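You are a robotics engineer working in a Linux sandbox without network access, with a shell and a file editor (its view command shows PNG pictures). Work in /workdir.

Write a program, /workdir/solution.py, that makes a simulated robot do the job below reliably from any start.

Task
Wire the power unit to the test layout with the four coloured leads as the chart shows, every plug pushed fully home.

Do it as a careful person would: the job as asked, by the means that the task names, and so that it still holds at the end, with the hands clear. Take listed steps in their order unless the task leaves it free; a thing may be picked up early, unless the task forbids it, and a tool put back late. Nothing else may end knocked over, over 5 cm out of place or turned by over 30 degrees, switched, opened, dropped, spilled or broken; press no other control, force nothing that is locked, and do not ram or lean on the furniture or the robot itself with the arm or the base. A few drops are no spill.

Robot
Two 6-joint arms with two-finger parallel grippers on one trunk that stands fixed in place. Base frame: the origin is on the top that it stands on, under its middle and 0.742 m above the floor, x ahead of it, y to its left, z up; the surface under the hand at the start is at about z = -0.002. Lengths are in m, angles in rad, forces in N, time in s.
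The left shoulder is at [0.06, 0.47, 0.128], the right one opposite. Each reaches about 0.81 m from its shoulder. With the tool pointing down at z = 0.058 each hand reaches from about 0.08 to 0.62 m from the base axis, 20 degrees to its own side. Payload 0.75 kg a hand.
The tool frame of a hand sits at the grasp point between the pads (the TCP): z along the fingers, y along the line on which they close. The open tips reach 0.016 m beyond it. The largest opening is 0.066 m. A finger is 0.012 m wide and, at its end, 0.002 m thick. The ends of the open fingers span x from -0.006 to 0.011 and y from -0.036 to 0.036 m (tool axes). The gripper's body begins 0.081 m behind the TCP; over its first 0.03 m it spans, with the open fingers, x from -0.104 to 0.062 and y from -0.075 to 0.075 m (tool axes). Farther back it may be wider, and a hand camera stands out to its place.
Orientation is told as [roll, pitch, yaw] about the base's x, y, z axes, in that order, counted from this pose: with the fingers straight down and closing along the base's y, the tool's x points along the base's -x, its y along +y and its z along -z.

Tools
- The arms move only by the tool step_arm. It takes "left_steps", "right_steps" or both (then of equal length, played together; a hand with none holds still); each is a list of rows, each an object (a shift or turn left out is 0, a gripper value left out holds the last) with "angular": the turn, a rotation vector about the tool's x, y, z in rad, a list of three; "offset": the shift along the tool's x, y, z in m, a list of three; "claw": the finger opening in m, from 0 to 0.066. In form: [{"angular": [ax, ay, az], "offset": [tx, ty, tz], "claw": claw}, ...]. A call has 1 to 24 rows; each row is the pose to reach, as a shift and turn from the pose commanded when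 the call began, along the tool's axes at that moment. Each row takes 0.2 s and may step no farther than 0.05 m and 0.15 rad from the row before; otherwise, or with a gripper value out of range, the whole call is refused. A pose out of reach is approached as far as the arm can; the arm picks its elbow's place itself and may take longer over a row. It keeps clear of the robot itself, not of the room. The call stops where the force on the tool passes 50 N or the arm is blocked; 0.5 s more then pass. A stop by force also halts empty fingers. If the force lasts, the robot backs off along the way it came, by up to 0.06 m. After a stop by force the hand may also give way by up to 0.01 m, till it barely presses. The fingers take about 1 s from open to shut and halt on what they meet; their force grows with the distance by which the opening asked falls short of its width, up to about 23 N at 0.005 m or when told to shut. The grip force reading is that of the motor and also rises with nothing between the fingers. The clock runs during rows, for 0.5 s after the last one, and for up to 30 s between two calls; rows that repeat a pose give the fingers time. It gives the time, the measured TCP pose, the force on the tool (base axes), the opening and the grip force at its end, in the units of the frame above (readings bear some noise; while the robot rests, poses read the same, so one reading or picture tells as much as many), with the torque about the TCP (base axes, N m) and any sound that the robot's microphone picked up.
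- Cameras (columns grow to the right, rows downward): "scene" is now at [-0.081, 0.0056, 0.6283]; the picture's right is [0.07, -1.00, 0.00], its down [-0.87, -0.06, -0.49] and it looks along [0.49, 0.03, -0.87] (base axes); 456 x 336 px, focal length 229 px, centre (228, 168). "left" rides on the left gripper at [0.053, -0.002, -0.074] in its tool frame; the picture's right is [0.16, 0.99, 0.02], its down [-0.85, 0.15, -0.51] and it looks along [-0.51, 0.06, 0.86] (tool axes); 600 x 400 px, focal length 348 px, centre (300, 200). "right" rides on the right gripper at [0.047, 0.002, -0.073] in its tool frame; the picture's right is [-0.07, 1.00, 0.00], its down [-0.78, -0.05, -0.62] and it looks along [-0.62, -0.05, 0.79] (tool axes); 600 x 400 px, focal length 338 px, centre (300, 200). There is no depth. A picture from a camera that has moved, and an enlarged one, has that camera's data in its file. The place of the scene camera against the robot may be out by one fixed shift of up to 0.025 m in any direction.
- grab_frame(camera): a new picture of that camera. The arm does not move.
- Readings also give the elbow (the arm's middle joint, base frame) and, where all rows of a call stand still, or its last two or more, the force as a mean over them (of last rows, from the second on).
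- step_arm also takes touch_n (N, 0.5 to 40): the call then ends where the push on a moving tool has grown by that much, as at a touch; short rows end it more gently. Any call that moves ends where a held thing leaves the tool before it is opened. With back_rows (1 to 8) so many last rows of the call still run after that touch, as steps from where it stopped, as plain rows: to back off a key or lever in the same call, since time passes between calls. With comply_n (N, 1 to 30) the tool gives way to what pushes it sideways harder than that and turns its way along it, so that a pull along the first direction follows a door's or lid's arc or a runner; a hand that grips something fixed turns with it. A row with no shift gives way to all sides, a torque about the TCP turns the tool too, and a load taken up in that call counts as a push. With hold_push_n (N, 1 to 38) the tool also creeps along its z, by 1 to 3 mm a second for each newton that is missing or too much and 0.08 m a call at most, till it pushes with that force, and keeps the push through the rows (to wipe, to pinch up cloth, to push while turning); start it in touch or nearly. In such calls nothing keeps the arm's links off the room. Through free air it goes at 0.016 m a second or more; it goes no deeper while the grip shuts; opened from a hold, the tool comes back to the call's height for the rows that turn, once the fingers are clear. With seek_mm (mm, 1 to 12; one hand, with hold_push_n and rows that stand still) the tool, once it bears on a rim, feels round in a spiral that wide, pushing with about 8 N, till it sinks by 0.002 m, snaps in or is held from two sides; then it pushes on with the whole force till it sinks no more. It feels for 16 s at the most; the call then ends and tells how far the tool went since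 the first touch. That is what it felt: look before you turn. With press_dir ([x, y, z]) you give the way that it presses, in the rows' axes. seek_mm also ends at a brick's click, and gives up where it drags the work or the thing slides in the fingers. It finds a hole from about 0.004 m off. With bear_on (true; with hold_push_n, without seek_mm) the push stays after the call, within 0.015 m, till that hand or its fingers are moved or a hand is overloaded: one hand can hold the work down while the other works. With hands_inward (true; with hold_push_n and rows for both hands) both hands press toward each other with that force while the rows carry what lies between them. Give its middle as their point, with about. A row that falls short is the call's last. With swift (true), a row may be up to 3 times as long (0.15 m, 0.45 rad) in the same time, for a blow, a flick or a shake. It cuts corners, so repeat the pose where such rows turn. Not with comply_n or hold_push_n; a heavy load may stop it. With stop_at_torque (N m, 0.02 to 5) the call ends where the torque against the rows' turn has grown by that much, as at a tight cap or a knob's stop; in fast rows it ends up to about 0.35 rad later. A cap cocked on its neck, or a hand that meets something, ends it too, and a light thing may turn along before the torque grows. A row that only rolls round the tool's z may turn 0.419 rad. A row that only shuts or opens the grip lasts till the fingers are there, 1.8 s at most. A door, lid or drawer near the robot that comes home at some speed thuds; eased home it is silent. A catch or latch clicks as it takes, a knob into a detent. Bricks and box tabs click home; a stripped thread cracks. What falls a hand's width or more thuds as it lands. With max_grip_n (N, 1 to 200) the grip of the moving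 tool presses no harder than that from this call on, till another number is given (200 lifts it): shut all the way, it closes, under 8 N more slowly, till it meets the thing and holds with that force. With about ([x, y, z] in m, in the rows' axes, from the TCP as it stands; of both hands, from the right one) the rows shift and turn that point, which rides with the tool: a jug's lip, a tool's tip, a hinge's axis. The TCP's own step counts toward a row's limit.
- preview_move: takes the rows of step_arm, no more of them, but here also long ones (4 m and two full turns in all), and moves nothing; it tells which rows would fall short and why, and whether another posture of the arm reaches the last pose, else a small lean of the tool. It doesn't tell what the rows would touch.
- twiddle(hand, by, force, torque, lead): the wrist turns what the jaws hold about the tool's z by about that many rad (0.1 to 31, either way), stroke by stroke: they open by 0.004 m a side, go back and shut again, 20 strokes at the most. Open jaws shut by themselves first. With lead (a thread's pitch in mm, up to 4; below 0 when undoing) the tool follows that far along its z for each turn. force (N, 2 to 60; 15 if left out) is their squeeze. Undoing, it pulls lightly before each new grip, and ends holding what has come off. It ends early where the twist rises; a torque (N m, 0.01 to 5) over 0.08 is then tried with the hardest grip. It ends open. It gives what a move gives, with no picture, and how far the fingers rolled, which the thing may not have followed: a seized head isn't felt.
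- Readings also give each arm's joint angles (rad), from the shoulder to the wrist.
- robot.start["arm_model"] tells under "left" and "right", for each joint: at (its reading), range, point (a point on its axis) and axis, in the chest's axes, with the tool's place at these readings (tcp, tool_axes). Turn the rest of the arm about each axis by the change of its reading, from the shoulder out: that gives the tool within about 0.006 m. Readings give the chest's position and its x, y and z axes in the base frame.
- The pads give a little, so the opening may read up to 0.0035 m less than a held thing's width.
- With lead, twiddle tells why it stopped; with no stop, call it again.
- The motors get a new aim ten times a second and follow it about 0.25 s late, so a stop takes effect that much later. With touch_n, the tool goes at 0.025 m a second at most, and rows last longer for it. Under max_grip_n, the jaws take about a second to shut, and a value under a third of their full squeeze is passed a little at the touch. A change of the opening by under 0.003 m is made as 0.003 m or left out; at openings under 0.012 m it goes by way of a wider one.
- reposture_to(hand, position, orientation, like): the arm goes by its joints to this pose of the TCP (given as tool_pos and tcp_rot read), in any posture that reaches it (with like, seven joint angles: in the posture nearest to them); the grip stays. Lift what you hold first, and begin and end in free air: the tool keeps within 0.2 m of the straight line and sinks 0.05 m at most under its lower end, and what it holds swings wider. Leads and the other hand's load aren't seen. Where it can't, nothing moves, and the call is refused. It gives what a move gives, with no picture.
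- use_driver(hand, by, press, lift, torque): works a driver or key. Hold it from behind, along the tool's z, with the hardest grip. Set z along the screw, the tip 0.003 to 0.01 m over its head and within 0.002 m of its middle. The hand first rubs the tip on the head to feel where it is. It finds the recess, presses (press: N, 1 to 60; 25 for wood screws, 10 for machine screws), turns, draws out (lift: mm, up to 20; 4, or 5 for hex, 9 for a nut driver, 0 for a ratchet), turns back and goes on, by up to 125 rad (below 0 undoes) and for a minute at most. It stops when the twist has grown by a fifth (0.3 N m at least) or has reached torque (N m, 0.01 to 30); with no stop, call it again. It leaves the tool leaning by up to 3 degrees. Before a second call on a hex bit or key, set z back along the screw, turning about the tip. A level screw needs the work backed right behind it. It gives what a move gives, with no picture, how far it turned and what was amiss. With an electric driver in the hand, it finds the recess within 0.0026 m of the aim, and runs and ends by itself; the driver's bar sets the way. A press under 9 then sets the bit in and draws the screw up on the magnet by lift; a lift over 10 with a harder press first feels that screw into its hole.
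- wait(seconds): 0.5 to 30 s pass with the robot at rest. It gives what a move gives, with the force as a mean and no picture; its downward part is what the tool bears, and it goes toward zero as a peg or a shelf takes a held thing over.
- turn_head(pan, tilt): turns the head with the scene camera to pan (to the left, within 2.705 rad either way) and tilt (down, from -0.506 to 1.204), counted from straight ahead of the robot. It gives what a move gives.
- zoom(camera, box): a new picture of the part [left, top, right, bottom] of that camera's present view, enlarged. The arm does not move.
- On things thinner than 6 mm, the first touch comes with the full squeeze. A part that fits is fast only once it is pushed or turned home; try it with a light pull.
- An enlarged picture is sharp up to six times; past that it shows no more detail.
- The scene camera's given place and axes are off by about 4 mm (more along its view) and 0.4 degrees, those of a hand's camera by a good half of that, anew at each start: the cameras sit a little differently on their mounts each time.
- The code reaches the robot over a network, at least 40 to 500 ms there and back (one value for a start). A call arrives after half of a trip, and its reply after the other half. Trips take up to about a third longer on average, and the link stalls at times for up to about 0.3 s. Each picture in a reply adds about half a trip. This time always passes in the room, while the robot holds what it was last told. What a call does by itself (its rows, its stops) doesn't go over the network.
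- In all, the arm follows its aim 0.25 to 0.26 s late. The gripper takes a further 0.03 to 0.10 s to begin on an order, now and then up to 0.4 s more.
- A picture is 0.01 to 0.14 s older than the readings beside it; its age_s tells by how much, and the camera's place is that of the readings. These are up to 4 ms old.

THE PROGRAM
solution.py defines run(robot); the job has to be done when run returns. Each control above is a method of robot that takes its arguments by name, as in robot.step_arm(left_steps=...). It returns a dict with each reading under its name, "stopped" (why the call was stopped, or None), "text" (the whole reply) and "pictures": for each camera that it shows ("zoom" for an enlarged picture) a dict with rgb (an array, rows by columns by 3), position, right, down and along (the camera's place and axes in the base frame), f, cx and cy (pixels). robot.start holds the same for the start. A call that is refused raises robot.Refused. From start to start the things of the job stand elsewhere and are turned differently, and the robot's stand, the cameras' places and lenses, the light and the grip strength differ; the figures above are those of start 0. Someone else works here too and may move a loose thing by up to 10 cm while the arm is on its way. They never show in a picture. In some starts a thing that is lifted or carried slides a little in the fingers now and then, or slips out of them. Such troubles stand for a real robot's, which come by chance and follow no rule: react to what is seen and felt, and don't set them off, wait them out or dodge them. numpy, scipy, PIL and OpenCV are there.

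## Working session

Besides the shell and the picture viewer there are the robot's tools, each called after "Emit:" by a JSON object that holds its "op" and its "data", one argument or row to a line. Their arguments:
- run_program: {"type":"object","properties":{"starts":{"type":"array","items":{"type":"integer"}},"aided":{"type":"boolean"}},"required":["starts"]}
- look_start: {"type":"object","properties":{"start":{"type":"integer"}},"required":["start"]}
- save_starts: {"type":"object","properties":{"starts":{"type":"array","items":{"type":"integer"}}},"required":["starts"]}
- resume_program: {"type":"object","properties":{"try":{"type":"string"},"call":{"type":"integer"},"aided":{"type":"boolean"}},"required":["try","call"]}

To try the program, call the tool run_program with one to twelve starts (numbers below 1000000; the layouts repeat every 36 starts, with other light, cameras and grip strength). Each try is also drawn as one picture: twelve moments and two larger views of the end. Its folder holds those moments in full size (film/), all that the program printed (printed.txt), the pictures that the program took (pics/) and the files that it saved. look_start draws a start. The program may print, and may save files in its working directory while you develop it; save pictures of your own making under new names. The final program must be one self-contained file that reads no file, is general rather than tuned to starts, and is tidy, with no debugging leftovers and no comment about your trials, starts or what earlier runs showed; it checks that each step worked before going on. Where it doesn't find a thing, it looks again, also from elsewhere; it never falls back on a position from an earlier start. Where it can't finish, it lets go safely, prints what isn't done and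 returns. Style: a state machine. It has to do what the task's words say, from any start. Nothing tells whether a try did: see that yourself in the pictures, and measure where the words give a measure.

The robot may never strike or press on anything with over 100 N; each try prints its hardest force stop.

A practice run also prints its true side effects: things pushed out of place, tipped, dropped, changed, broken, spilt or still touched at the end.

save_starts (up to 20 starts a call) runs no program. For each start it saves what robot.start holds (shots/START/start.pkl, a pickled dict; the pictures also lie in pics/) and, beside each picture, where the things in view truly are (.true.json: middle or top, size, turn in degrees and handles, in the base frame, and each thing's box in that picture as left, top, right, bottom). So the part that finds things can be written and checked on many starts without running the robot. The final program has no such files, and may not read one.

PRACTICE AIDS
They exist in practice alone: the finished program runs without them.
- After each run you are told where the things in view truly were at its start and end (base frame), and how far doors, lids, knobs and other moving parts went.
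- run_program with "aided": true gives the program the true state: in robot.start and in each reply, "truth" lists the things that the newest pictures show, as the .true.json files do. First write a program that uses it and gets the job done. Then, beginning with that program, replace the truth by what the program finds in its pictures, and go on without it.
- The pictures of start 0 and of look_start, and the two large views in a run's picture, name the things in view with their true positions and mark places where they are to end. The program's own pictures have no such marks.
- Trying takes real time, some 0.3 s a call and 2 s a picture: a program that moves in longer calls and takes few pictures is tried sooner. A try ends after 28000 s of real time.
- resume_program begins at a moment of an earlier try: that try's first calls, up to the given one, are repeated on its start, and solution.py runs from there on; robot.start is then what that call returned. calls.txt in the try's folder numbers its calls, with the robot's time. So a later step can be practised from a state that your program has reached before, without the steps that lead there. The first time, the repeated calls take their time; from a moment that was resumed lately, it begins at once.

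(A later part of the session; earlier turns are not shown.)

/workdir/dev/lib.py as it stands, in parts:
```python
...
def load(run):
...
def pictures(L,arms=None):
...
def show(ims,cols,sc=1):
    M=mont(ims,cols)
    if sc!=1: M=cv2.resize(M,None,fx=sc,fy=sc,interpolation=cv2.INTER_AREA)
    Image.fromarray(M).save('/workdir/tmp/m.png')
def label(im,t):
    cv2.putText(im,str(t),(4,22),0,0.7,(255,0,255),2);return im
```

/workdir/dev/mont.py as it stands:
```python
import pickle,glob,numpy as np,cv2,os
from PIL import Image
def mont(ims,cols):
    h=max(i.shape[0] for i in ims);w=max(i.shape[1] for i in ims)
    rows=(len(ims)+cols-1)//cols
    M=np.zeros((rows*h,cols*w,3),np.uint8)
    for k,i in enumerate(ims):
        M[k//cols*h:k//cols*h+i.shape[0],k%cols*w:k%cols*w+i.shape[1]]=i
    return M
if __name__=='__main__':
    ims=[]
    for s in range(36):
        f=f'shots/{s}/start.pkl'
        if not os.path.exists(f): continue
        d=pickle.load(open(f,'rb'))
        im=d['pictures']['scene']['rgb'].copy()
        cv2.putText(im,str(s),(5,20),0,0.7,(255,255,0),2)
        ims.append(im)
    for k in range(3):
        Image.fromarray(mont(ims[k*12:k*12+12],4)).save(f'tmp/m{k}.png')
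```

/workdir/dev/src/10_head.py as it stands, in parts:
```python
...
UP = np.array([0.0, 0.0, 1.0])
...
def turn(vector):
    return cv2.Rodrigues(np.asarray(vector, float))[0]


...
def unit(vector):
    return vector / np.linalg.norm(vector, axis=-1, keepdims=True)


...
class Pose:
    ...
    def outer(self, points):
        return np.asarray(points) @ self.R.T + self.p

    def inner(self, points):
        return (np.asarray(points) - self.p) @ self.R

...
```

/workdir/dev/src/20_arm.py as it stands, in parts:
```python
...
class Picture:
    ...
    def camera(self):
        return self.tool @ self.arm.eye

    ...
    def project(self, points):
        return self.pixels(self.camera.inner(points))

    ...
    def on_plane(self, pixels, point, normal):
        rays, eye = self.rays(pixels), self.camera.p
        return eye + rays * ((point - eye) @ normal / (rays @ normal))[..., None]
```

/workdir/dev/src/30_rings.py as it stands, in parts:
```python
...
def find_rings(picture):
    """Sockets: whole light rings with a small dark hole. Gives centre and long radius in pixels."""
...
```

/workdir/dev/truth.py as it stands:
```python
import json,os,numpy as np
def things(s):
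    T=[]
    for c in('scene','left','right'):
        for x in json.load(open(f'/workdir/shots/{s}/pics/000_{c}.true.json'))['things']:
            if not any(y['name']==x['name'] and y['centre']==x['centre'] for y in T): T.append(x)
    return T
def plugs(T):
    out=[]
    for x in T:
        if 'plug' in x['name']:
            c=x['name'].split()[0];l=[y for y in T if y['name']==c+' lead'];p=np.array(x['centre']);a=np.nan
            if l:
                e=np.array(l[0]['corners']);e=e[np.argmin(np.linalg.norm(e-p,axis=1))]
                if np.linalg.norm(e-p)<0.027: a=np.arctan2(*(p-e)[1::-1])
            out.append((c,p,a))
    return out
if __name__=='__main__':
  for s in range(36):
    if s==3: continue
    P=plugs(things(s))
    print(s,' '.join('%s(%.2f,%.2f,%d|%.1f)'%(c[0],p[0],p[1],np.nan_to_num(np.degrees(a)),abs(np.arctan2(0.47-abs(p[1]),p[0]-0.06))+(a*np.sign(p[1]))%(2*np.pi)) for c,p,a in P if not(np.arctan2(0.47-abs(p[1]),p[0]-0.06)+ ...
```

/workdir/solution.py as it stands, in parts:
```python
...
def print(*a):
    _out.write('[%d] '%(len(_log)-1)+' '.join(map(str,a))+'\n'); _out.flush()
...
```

View /workdir/tmp/m.png

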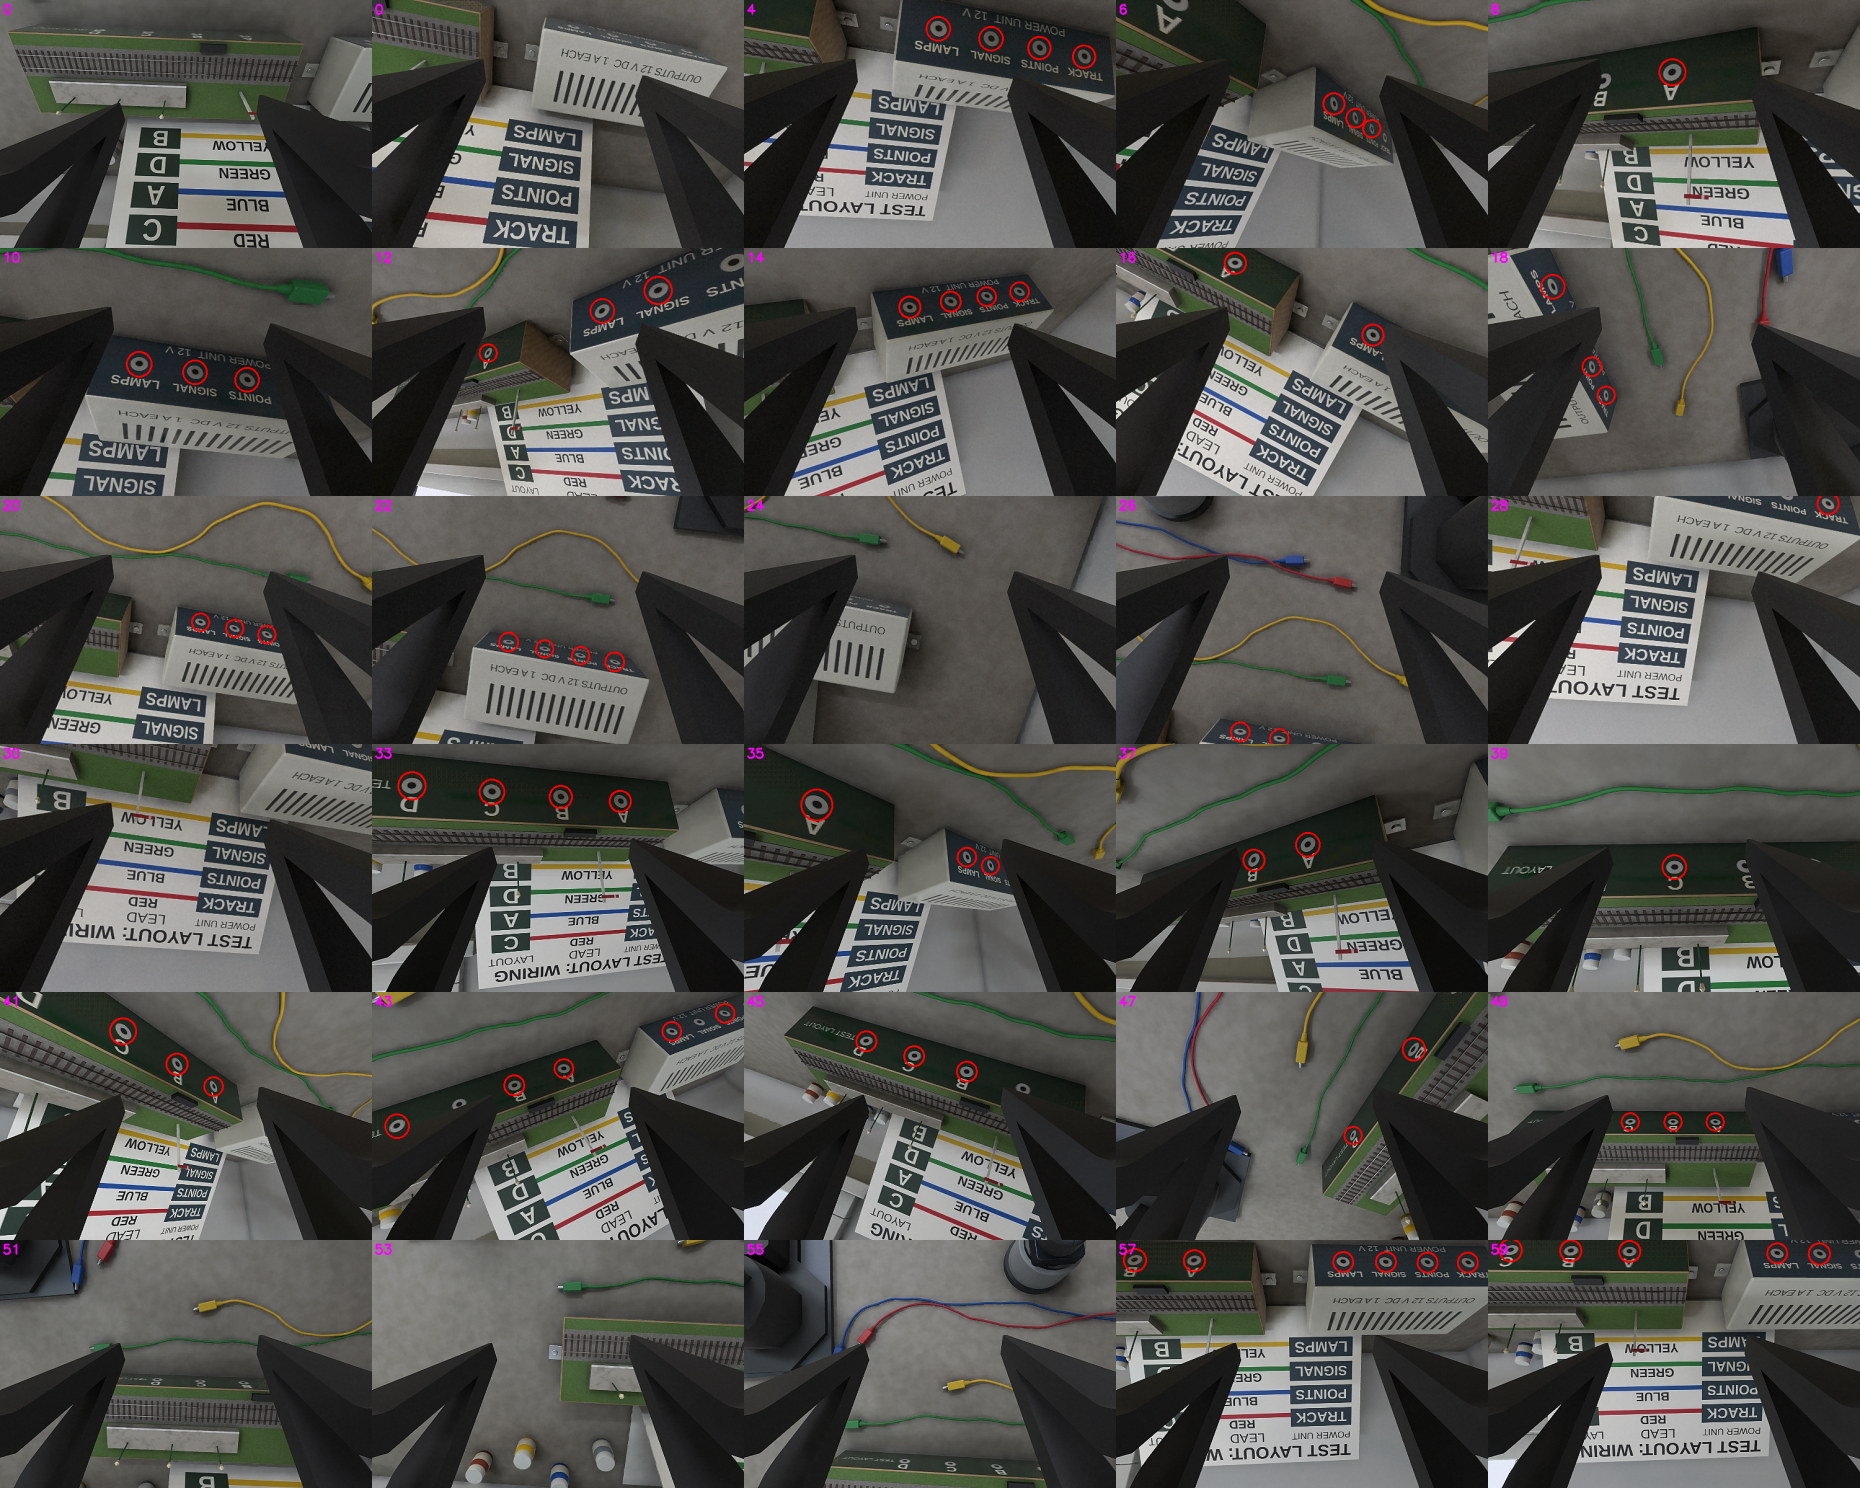

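```bash
cd /workdir && cat > dev/t3.py <<'E'
from lib import *
from itertools import combinations
from truth import plugs
def rows(p):
    out=[]
    if len(p.rings)<4: return out
    X=p.on_plane([c for c,r in p.rings],np.array([0,0,0.03]),UP);o=np.argsort(-X[:,1])
    for k in range(len(o)-3):
        i=o[k:k+4];d=np.diff(X[i],axis=0)
        if abs(d-d.mean(0)).max()<0.012: out.append((i,X[i]))
    return out
def calib(run,verbose=True):
    L=load(run);arms,P=pictures(L);A=list(arms.values())
    obs=[];X=np.zeros((8,3))
    for p in P:
        p.rings=find_rings(p)
        for i,x in rows(p):
            b=0 if x[:,1].mean()>0.1 else 4
            X[b:b+4]=x;obs+=[(p,b+k,p.rings[j][0]) for k,j in enumerate(i)]
    sig=np.tile([0.01]*3+[0.04]*3+[0.003]*3+[0.004]*3,2)
    x=np.r_[np.zeros(24),X.ravel()]
    def res(x):
        A[0].errors,A[1].errors=x[:12],x[12:24];X=x[24:].reshape(8,3);c={}
        for p,k,u in obs:
            if id(p) not in c:c[id(p)]=p.project(X)
        return np.r_[np.concatenate([(c[id(p)][k]-u)/p.f/0.001 for p,k,u in obs]),x[:24]/sig]
    for it in range(3):
        s=least_squares(res,x,loss='soft_l1',x_scale=0.01);x=s.x;res(x);X=x[24:].reshape(8,3)
        if it<2:
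            obs=[]
            for p in P:
                u=p.project(X)
                for c,r in p.rings:
                    d=np.linalg.norm(u-c,axis=1)
                    if d.min()<10*p.f/330: obs.append((p,d.argmin(),c))
    if verbose:
        print(run,len(obs),'rms mrad',s.fun[:-24].std(),'max',abs(s.fun[:-24]).max())
        for a in A: print(np.degrees(a.errors[:6]),a.errors[6:9]*1000,np.degrees(a.errors[9:]))
        z=[t for t in L[0][2]['truth'] if 'chart' in t['name']][0]['foot_top_z'][0]
        print('height',(X[:,2]-z)*1000,'space',np.linalg.norm(np.diff(X,axis=0),axis=1)*1000);print(X[:,0],X[:,1])
        rr={0:[],1:[]}
        for p,k,u in obs:
            r=[r for c,r in p.rings if c is u][0];s=p.camera.inner(X[k]);n=unit(s)[2]
            if n>0.93 and r>8: rr[k//4].append(r/p.f*s[2]*1000)
        print('radius',[np.median(v) for v in rr.values()])
    return L,arms,P,X
if __name__=='__main__':
  ims=[]
  for run in sys.argv[1:]:
    L,arms,P,X=calib(run)
    pickle.dump(({h:a.errors for h,a in arms.items()},X),open(f'/workdir/runs/{run}/cal.pkl','wb'))
    n=0
    for p in P[::-1]:
        for c,x,a in plugs(L[0][2]['truth']):
            u=p.project(x)
            if 20<u[0]<580 and 20<u[1]<200 and n<20:
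                im=cv2.resize(cv2.getRectSubPix(p.rgb,(60,60),tuple(u)),None,fx=3,fy=3,interpolation=cv2.INTER_CUBIC)
                if np.ptp(im[90,90].astype(int))<30: continue
                B=Pose(x,turn([0,0,a])).outer([[i,j,k] for i in(-0.0125,0.0145) for j in(-.0063,.0063) for k in(-.0063,.0063)])
                cv2.polylines(im,[cv2.convexHull(((p.project(B)-u)*3+89.5).round().astype(np.int32))],True,(255,255,255),1)
                ims.append(label(im,p.i));n+=1
  show(ims,10)
E
python3 dev/t3.py 007_start{0,9,10,32}
```

```text
007_start0 58 rms mrad 0.5728250482411115 max 2.2192115181855203
[ 2.7511  0.3564 -0.3647 -4.4503 -3.106   1.1669] [-2.1292  0.3782  1.4942] [-0.18    0.1683 -0.0121]
[-1.1223  0.0069 -0.1805  0.4217  2.3477 -1.6378] [-1.4562  2.5399 -0.1684] [-0.0548 -0.2419 -0.0228]
height [-108.9669  128.5502   35.8942   76.771    34.5858   34.5509   34.4557   34.2788] space [582.7584 175.4901 107.1034 171.3244  67.632   67.661   67.3079]
[0.5538 0.2276 0.3585 0.3023 0.3684 0.3708 0.3735 0.3761] [ 0.586   0.1655  0.2369  0.1553  0.003  -0.0646 -0.1322 -0.1995]
radius [np.float64(8.255718263058778), np.float64(8.213674540752578)]
007_start9 94 rms mrad 0.5293499606861231 max 3.039393871097218
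[-1.0072 -0.3306  0.024   2.082   0.1239 -1.2284] [-1.5335 -0.9888  0.7747] [ 0.0842 -0.1777  0.017 ]
[ 0.5616 -0.1655  0.172  -1.0113 -1.5374  3.9166] [-0.2358  1.9457 -1.0964] [-0.2198 -0.0564  0.0115]
height [34.6149 34.2217 34.1367 33.9069 33.1722 32.9478 32.8075 32.5818] space [ 50.8484  51.0725  51.0984 189.9545  64.2839  64.3122  64.3035]
[0.41   0.4087 0.407  0.4054 0.3996 0.3976 0.3954 0.3935] [ 0.3488  0.298   0.2469  0.1959  0.006  -0.0583 -0.1225 -0.1868]
radius [np.float64(7.725995572415211), np.float64(7.8034313167557805)]
007_start10 108 rms mrad 0.6926122566870037 max 3.9857243839328085
[-0.2389  0.0781 -0.5545  0.0683 -1.7547  3.0203] [-3.9838  1.2193  3.1776] [ 0.0085 -0.0682 -0.0228]
[ 0.8577  0.0017 -0.2545 -1.9699 -3.5144 -0.9444] [-1.7024  0.5654  3.2367] [ 0.2949  0.1102 -0.0119]
height [33.4853 33.6608 33.7297 33.6284 33.8173 33.9909 34.1045 34.1667] space [ 52.302   52.0373  52.0532 186.7997  65.4983  65.6122  65.3259]
[0.4001 0.402  0.4039 0.4059 0.4129 0.4152 0.4176 0.42  ] [ 0.3693  0.317   0.265   0.213   0.0263 -0.0391 -0.1047 -0.17  ]
radius [np.float64(8.02427884732282), np.float64(7.896680507294588)]
007_start32 48 rms mrad 0.5578509408945861 max 2.2327857535512265
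[-0.9493 -0.1759  0.2439  1.0036  0.1094 -0.2712] [-5.7472  0.1217  3.6834] [ 0.2249 -0.0371  0.0033]
[ 0.073  -0.1705  0.2083  2.1969 -3.0963 -0.8219] [-1.8875  0.7807  5.9342] [ 0.0655 -0.0753 -0.0131]
height [  34.3142   34.5258   34.6174   34.5761   34.6696 -331.1412  -87.4624  109.3281] space [ 54.0734  53.882   53.9493 179.2598 643.6963 484.4517 343.4912]
[0.3695 0.3642 0.3589 0.3538 0.3371 0.866  0.4966 0.2166] [ 0.3025  0.2487  0.1951  0.1414 -0.0371 -0.0096 -0.2066 -0.1774]
radius [np.float64(8.1231533696613), np.float64(8.062165969340606)]
```

View /workdir/tmp/m.png

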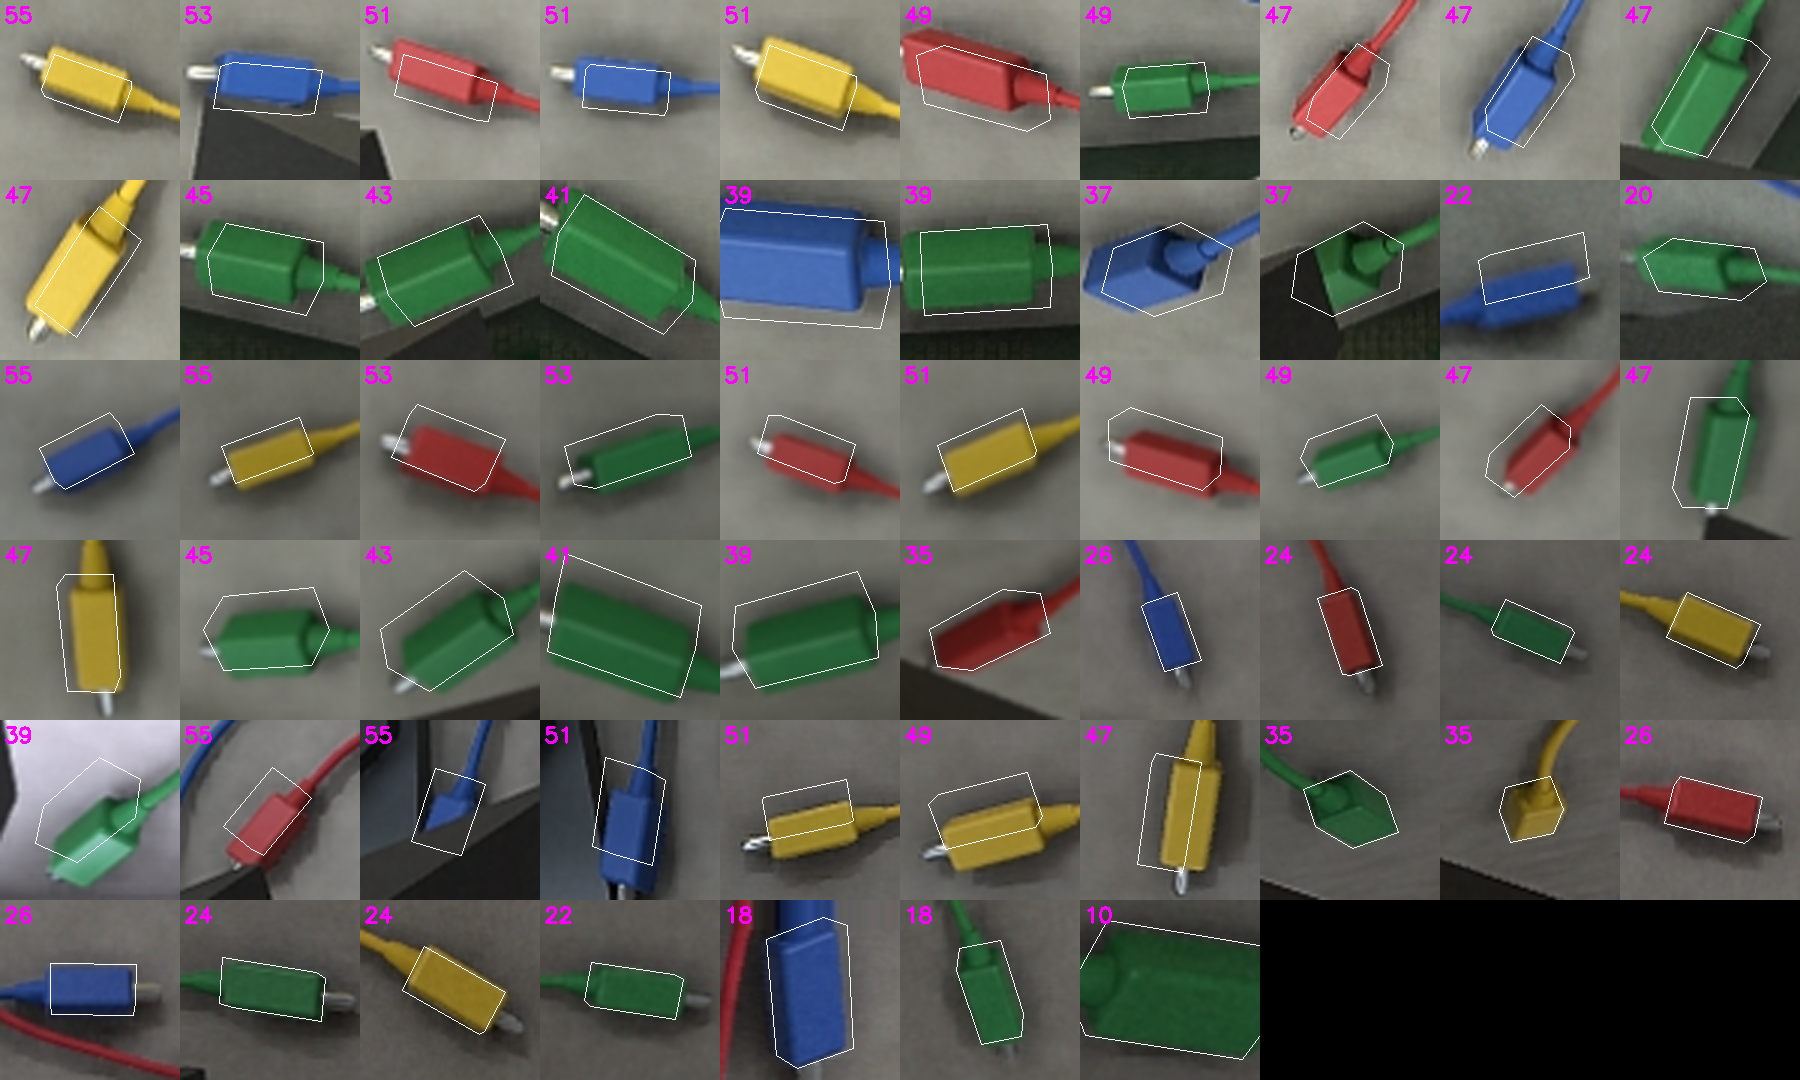

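```bash
cd /workdir; ls; ls dev dev/src runs; cat dev/src/10_head.py dev/src/20_arm.py
```

```text
dev
pics
runs
shots
solution.py
start0
tmp
dev:
base.py
e1.py
fitj.py
fitj2.py
fitk.py
lib.py
m2.py
mm.py
mont.py
quiet.txt
sfm.py
src
t1.py
t2.py
t3.py
top.py
truth.py
wrap.txt

dev/src:
10_head.py
20_arm.py
30_rings.py

runs:
002_start1
004_start0
005_start0
005_start10
005_start24
006_start0
007_start0
007_start10
007_start32
007_start9
"""Wires the power unit to the test layout as the chart shows."""
from dataclasses import dataclass, field

import cv2
import numpy as np
from scipy import ndimage
from scipy.optimize import least_squares, linear_sum_assignment
from scipy.spatial.transform import Rotation

UP = np.array([0.0, 0.0, 1.0])
FINGERS_DOWN = np.diag([-1.0, 1.0, -1.0])
WIDE_OPEN = 0.066


# ---------------------------------------------------------------- geometry

def turn(vector):
    return cv2.Rodrigues(np.asarray(vector, float))[0]


def turn_vector(matrix):
    return Rotation.from_matrix(matrix).as_rotvec()


def unit(vector):
    return vector / np.linalg.norm(vector, axis=-1, keepdims=True)


def wrap(angle):
    return (angle + np.pi) % (2 * np.pi) - np.pi


def heading(yaw):
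    return np.array([np.cos(yaw), np.sin(yaw), 0.0])


def hand_axes(yaw, tilt, roll=0.0):
    """Tool axes facing `yaw`, the fingers swung forward from straight down by `tilt`."""
    return turn([0, 0, yaw]) @ turn([roll, 0, 0]) @ turn([0, -tilt, 0]) @ FINGERS_DOWN


@dataclass
class Pose:
    p: np.ndarray
    R: np.ndarray

    def __matmul__(self, other):
        return Pose(self.p + self.R @ other.p, self.R @ other.R)

    def inverse(self):
        return Pose(-self.R.T @ self.p, self.R.T)

    def outer(self, points):
        return np.asarray(points) @ self.R.T + self.p

    def inner(self, points):
        return (np.asarray(points) - self.p) @ self.R

    def shifted(self, shift):
        return Pose(self.p + shift, self.R)

    def toward(self, other, part):
        return Pose(self.p + part * (other.p - self.p),
                    self.R @ turn(part * turn_vector(self.R.T @ other.R)))

    def steps_to(self, other, length, angle):
        return max(1, int(np.ceil(max(np.linalg.norm(other.p - self.p) / length,
                                      np.linalg.norm(turn_vector(self.R.T @ other.R)) / angle))))


class Setback(Exception):
    """A step did not work out; the state machine decides how to go on."""


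# ---------------------------------------------------------------- arms

class Chain:
    """Kinematics of one arm: waist, shoulder, elbow and a spherical wrist."""

    JOINTS = [0, 1, 3, 4, 5, 6]

    def __init__(self, model, chest):
        self.limits = np.array(model["range"])[self.JOINTS]
        self.points = np.array(model["point"])[self.JOINTS] + chest
        self.axes = unit(np.array(model["axis"])[self.JOINTS])
        self.tool = Pose(np.array(model["tcp"]) + chest, turn(turn_vector(np.array(model["tool_axes"]).T)))
        self.tool, self.points, self.axes = self.links(-np.array(model["at"])[self.JOINTS])
        self.wrist_in_tool = self.tool.inner(self.points[4])

    def links(self, q):
        """The tool's pose, and a point on each joint's axis with that axis."""
        R, shift, points, axes = np.eye(3), np.zeros(3), [], []
        for point, axis, angle in zip(self.points, self.axes, q):
            points.append(R @ point + shift)
            axes.append(R @ axis)
            R = R @ turn(axis * angle)
            shift = points[-1] - R @ point
        return Pose(shift, R) @ self.tool, np.array(points), np.array(axes)

    def pose(self, q):
        return self.links(q)[0]

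    def jacobian(self, q, point):
        """How a point given in tool axes moves with each joint."""
        tool, points, axes = self.links(q)
        return np.cross(axes, tool.outer(point) - points).T

    def joints(self, pose):
        """Joint angles for a pose, elbow up; they may lie outside the limits."""
        upper, fore = self.points[2] - self.points[1], self.points[4] - self.points[2]
        reach = pose.outer(self.wrist_in_tool) - self.points[1]
        a, b, c = (np.linalg.norm(v) for v in (upper, fore, reach))
        rise = [np.arcsin(v[2] / n) for v, n in ((upper, a), (fore, b), (reach, c))]
        at_shoulder = np.arccos(np.clip((a * a + c * c - b * b) / (2 * a * c), -1, 1))
        bend = np.arccos(np.clip((c * c - a * a - b * b) / (2 * a * b), -1, 1))
        q = np.zeros(6)
        q[0] = self.axes[0, 2] * wrap(np.arctan2(reach[1], reach[0]) - np.arctan2(upper[1], upper[0]))
        q[1] = rise[0] - rise[2] - at_shoulder
        q[2] = bend - rise[0] + rise[1]
        arm = turn(self.axes[0] * q[0]) @ turn(self.axes[1] * q[1]) @ turn(self.axes[2] * q[2])
        basis = np.column_stack([self.axes[3], self.axes[4], np.cross(self.axes[3], self.axes[4])])
        M = basis.T @ arm.T @ pose.R @ self.tool.R.T @ basis
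        q[3] = np.arctan2(M[1, 0], -M[2, 0])
        q[4] = np.arccos(np.clip(M[0, 0], -1, 1))
        q[5] = np.arctan2(M[0, 1], M[0, 2]) * np.sign(self.axes[3] @ self.axes[5])
        return q

    def weight_torque(self, q):
        tool, points, axes = self.links(q)
        masses = ((0.8, (points[1] + points[2]) / 2, 2), (0.7, (points[2] + points[4]) / 2, 3),
                  (0.9, 0.45 * points[4] + 0.55 * tool.p, 5))
        torque = np.zeros(6)
        for mass, centre, n in masses:
            torque[:n] += (np.cross(centre - points[:n], -9.8 * mass * UP) * axes[:n]).sum(1)
        return torque


class Arm:
    """One arm with its camera. Poses are true ones: the joints' zero errors are allowed for."""

    SAG = np.array([0, 2.8, 2.9, 8.0, 4.0, 0]) * 1e-3
    PLAY = np.array([4.0, 1.0, 2.0, 2.5, 1.5, 4.0]) * 1e-3
    PLAY_PER_TORQUE = np.array([0, 1.5, 1.3, 0, 2.0, 0]) * 1e-3

    def __init__(self, robot, name):
        start, model = robot.start, robot.start["arm_model"][name]
        self.robot, self.name = robot, name
        self.side = 1 if name == "left" else -1
        self.chain = Chain(model, np.round(start["chest position"], 3))
        self.errors = np.zeros(12)
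        self.read(start)
        self.mount = self.chain.pose(self.q).inverse() @ reported_pose(start["pictures"][name])
        self.aim = self.chain.pose(self.q - self.sag(self.q))
        self.bias = np.zeros(6)
        self.claw = self.width

    def read(self, reply):
        rotation = Rotation.from_euler("xyz", reply[self.name + "_tcp_rot"]).as_matrix()
        self.q = self.chain.joints(Pose(np.array(reply[self.name + "_tool_pos"]), rotation @ FINGERS_DOWN))
        self.width = reply[self.name + "_grip_width"]
        self.force = np.array(reply.get(self.name + "_mean force", reply[self.name + "_force"]))

    def pose_at(self, q):
        return self.chain.pose(q + self.errors[:6])

    def joints_for(self, pose):
        q = self.chain.joints(pose) - self.errors[:6]
        q[5] = wrap(q[5])
        return q

    @property
    def pose(self):
        return self.pose_at(self.q)

    @property
    def eye(self):
        """The camera's pose in tool axes."""
        return Pose(self.mount.p + self.errors[6:9], turn(self.errors[9:]) @ self.mount.R)

    def sag(self, q):
        return self.SAG * self.chain.weight_torque(q)

    def play(self, q):
        """Half the width of the band in which friction holds each joint."""
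        return self.PLAY + self.PLAY_PER_TORQUE * abs(self.chain.weight_torque(q))

    def send(self, aims, claw=None, **options):
        """Plays up to 24 commanded poses and learns from where the joints come to rest."""
        self.claw = self.claw if claw is None else claw
        rows = [{"offset": self.aim.inner(aim.p).tolist(), "angular": turn_vector(self.aim.R.T @ aim.R).tolist()}
                for aim in aims]
        if claw is not None:
            rows[0]["claw"] = float(claw)
        before = self.q
        reply = self.robot.step_arm(**{self.name + "_steps": rows}, **options)
        self.read(reply)
        self.aim = aims[-1]
        if reply["stopped"]:
            self.aim = self.chain.pose(self.q)
            raise Setback(f"{self.name} arm {reply['stopped']}")
        self.slid = np.sign(self.q - before) * (abs(self.q - before) > 0.002)
        return reply

    def learn_friction(self):
        off = self.q - self.chain.joints(self.aim) - self.sag(self.q)
        play = self.play(self.q)
        self.bias = np.where(self.slid != 0, off + self.slid * play, np.clip(self.bias, off - play, off + play))

    def follow(self, path, claw=None, rest=1):
        """Moves through a list of joint angles."""
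        aims, last = [], self.aim
        for q in path:
            aim = self.chain.pose(q - self.sag(q) - self.bias)
            n = last.steps_to(aim, 0.048, 0.14)
            aims += [last.toward(aim, (k + 1) / n) for k in range(n)]
            last = aim
        aims += [last] * rest
        while aims:
            n = len(aims) if len(aims) <= 20 else min(20, len(aims) - 4)
            self.send(aims[:n], claw)
            aims = aims[n:]

    def look(self, box=None):
        if box is None:
            data = self.robot.grab_frame(camera=self.name)["pictures"][self.name]
        else:
            data = self.robot.zoom(camera=self.name, box=box)["pictures"]["zoom"]
        return Picture(self, data)


def reported_pose(data):
    axes = np.column_stack([data["right"], data["down"], data["along"]])
    return Pose(np.array(data["position"], float), turn(turn_vector(axes)))


class Picture:
    """A hand camera's picture; its pose follows the arm's calibration as that improves."""

    def __init__(self, arm, data):
        self.arm, self.rgb, self.f = arm, np.ascontiguousarray(data["rgb"]), float(data["f"])
        self.centre = np.array([data["cx"], data["cy"]]) - 0.5
        self.q = arm.chain.joints(reported_pose(data) @ arm.mount.inverse())
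        self.opening = arm.width

    @property
    def tool(self):
        return self.arm.pose_at(self.q)

    @property
    def camera(self):
        return self.tool @ self.arm.eye

    def pixels(self, seen):
        """Pixels of points given in camera axes."""
        return seen[..., :2] / np.maximum(seen[..., 2:], 1e-3) * self.f + self.centre

    def project(self, points):
        return self.pixels(self.camera.inner(points))

    def rays(self, pixels):
        flat = (np.asarray(pixels, float) - self.centre) / self.f
        return unit(np.concatenate([flat, np.ones_like(flat[..., :1])], -1)) @ self.camera.R.T

    def on_plane(self, pixels, point, normal):
        rays, eye = self.rays(pixels), self.camera.p
        return eye + rays * ((point - eye) @ normal / (rays @ normal))[..., None]
```

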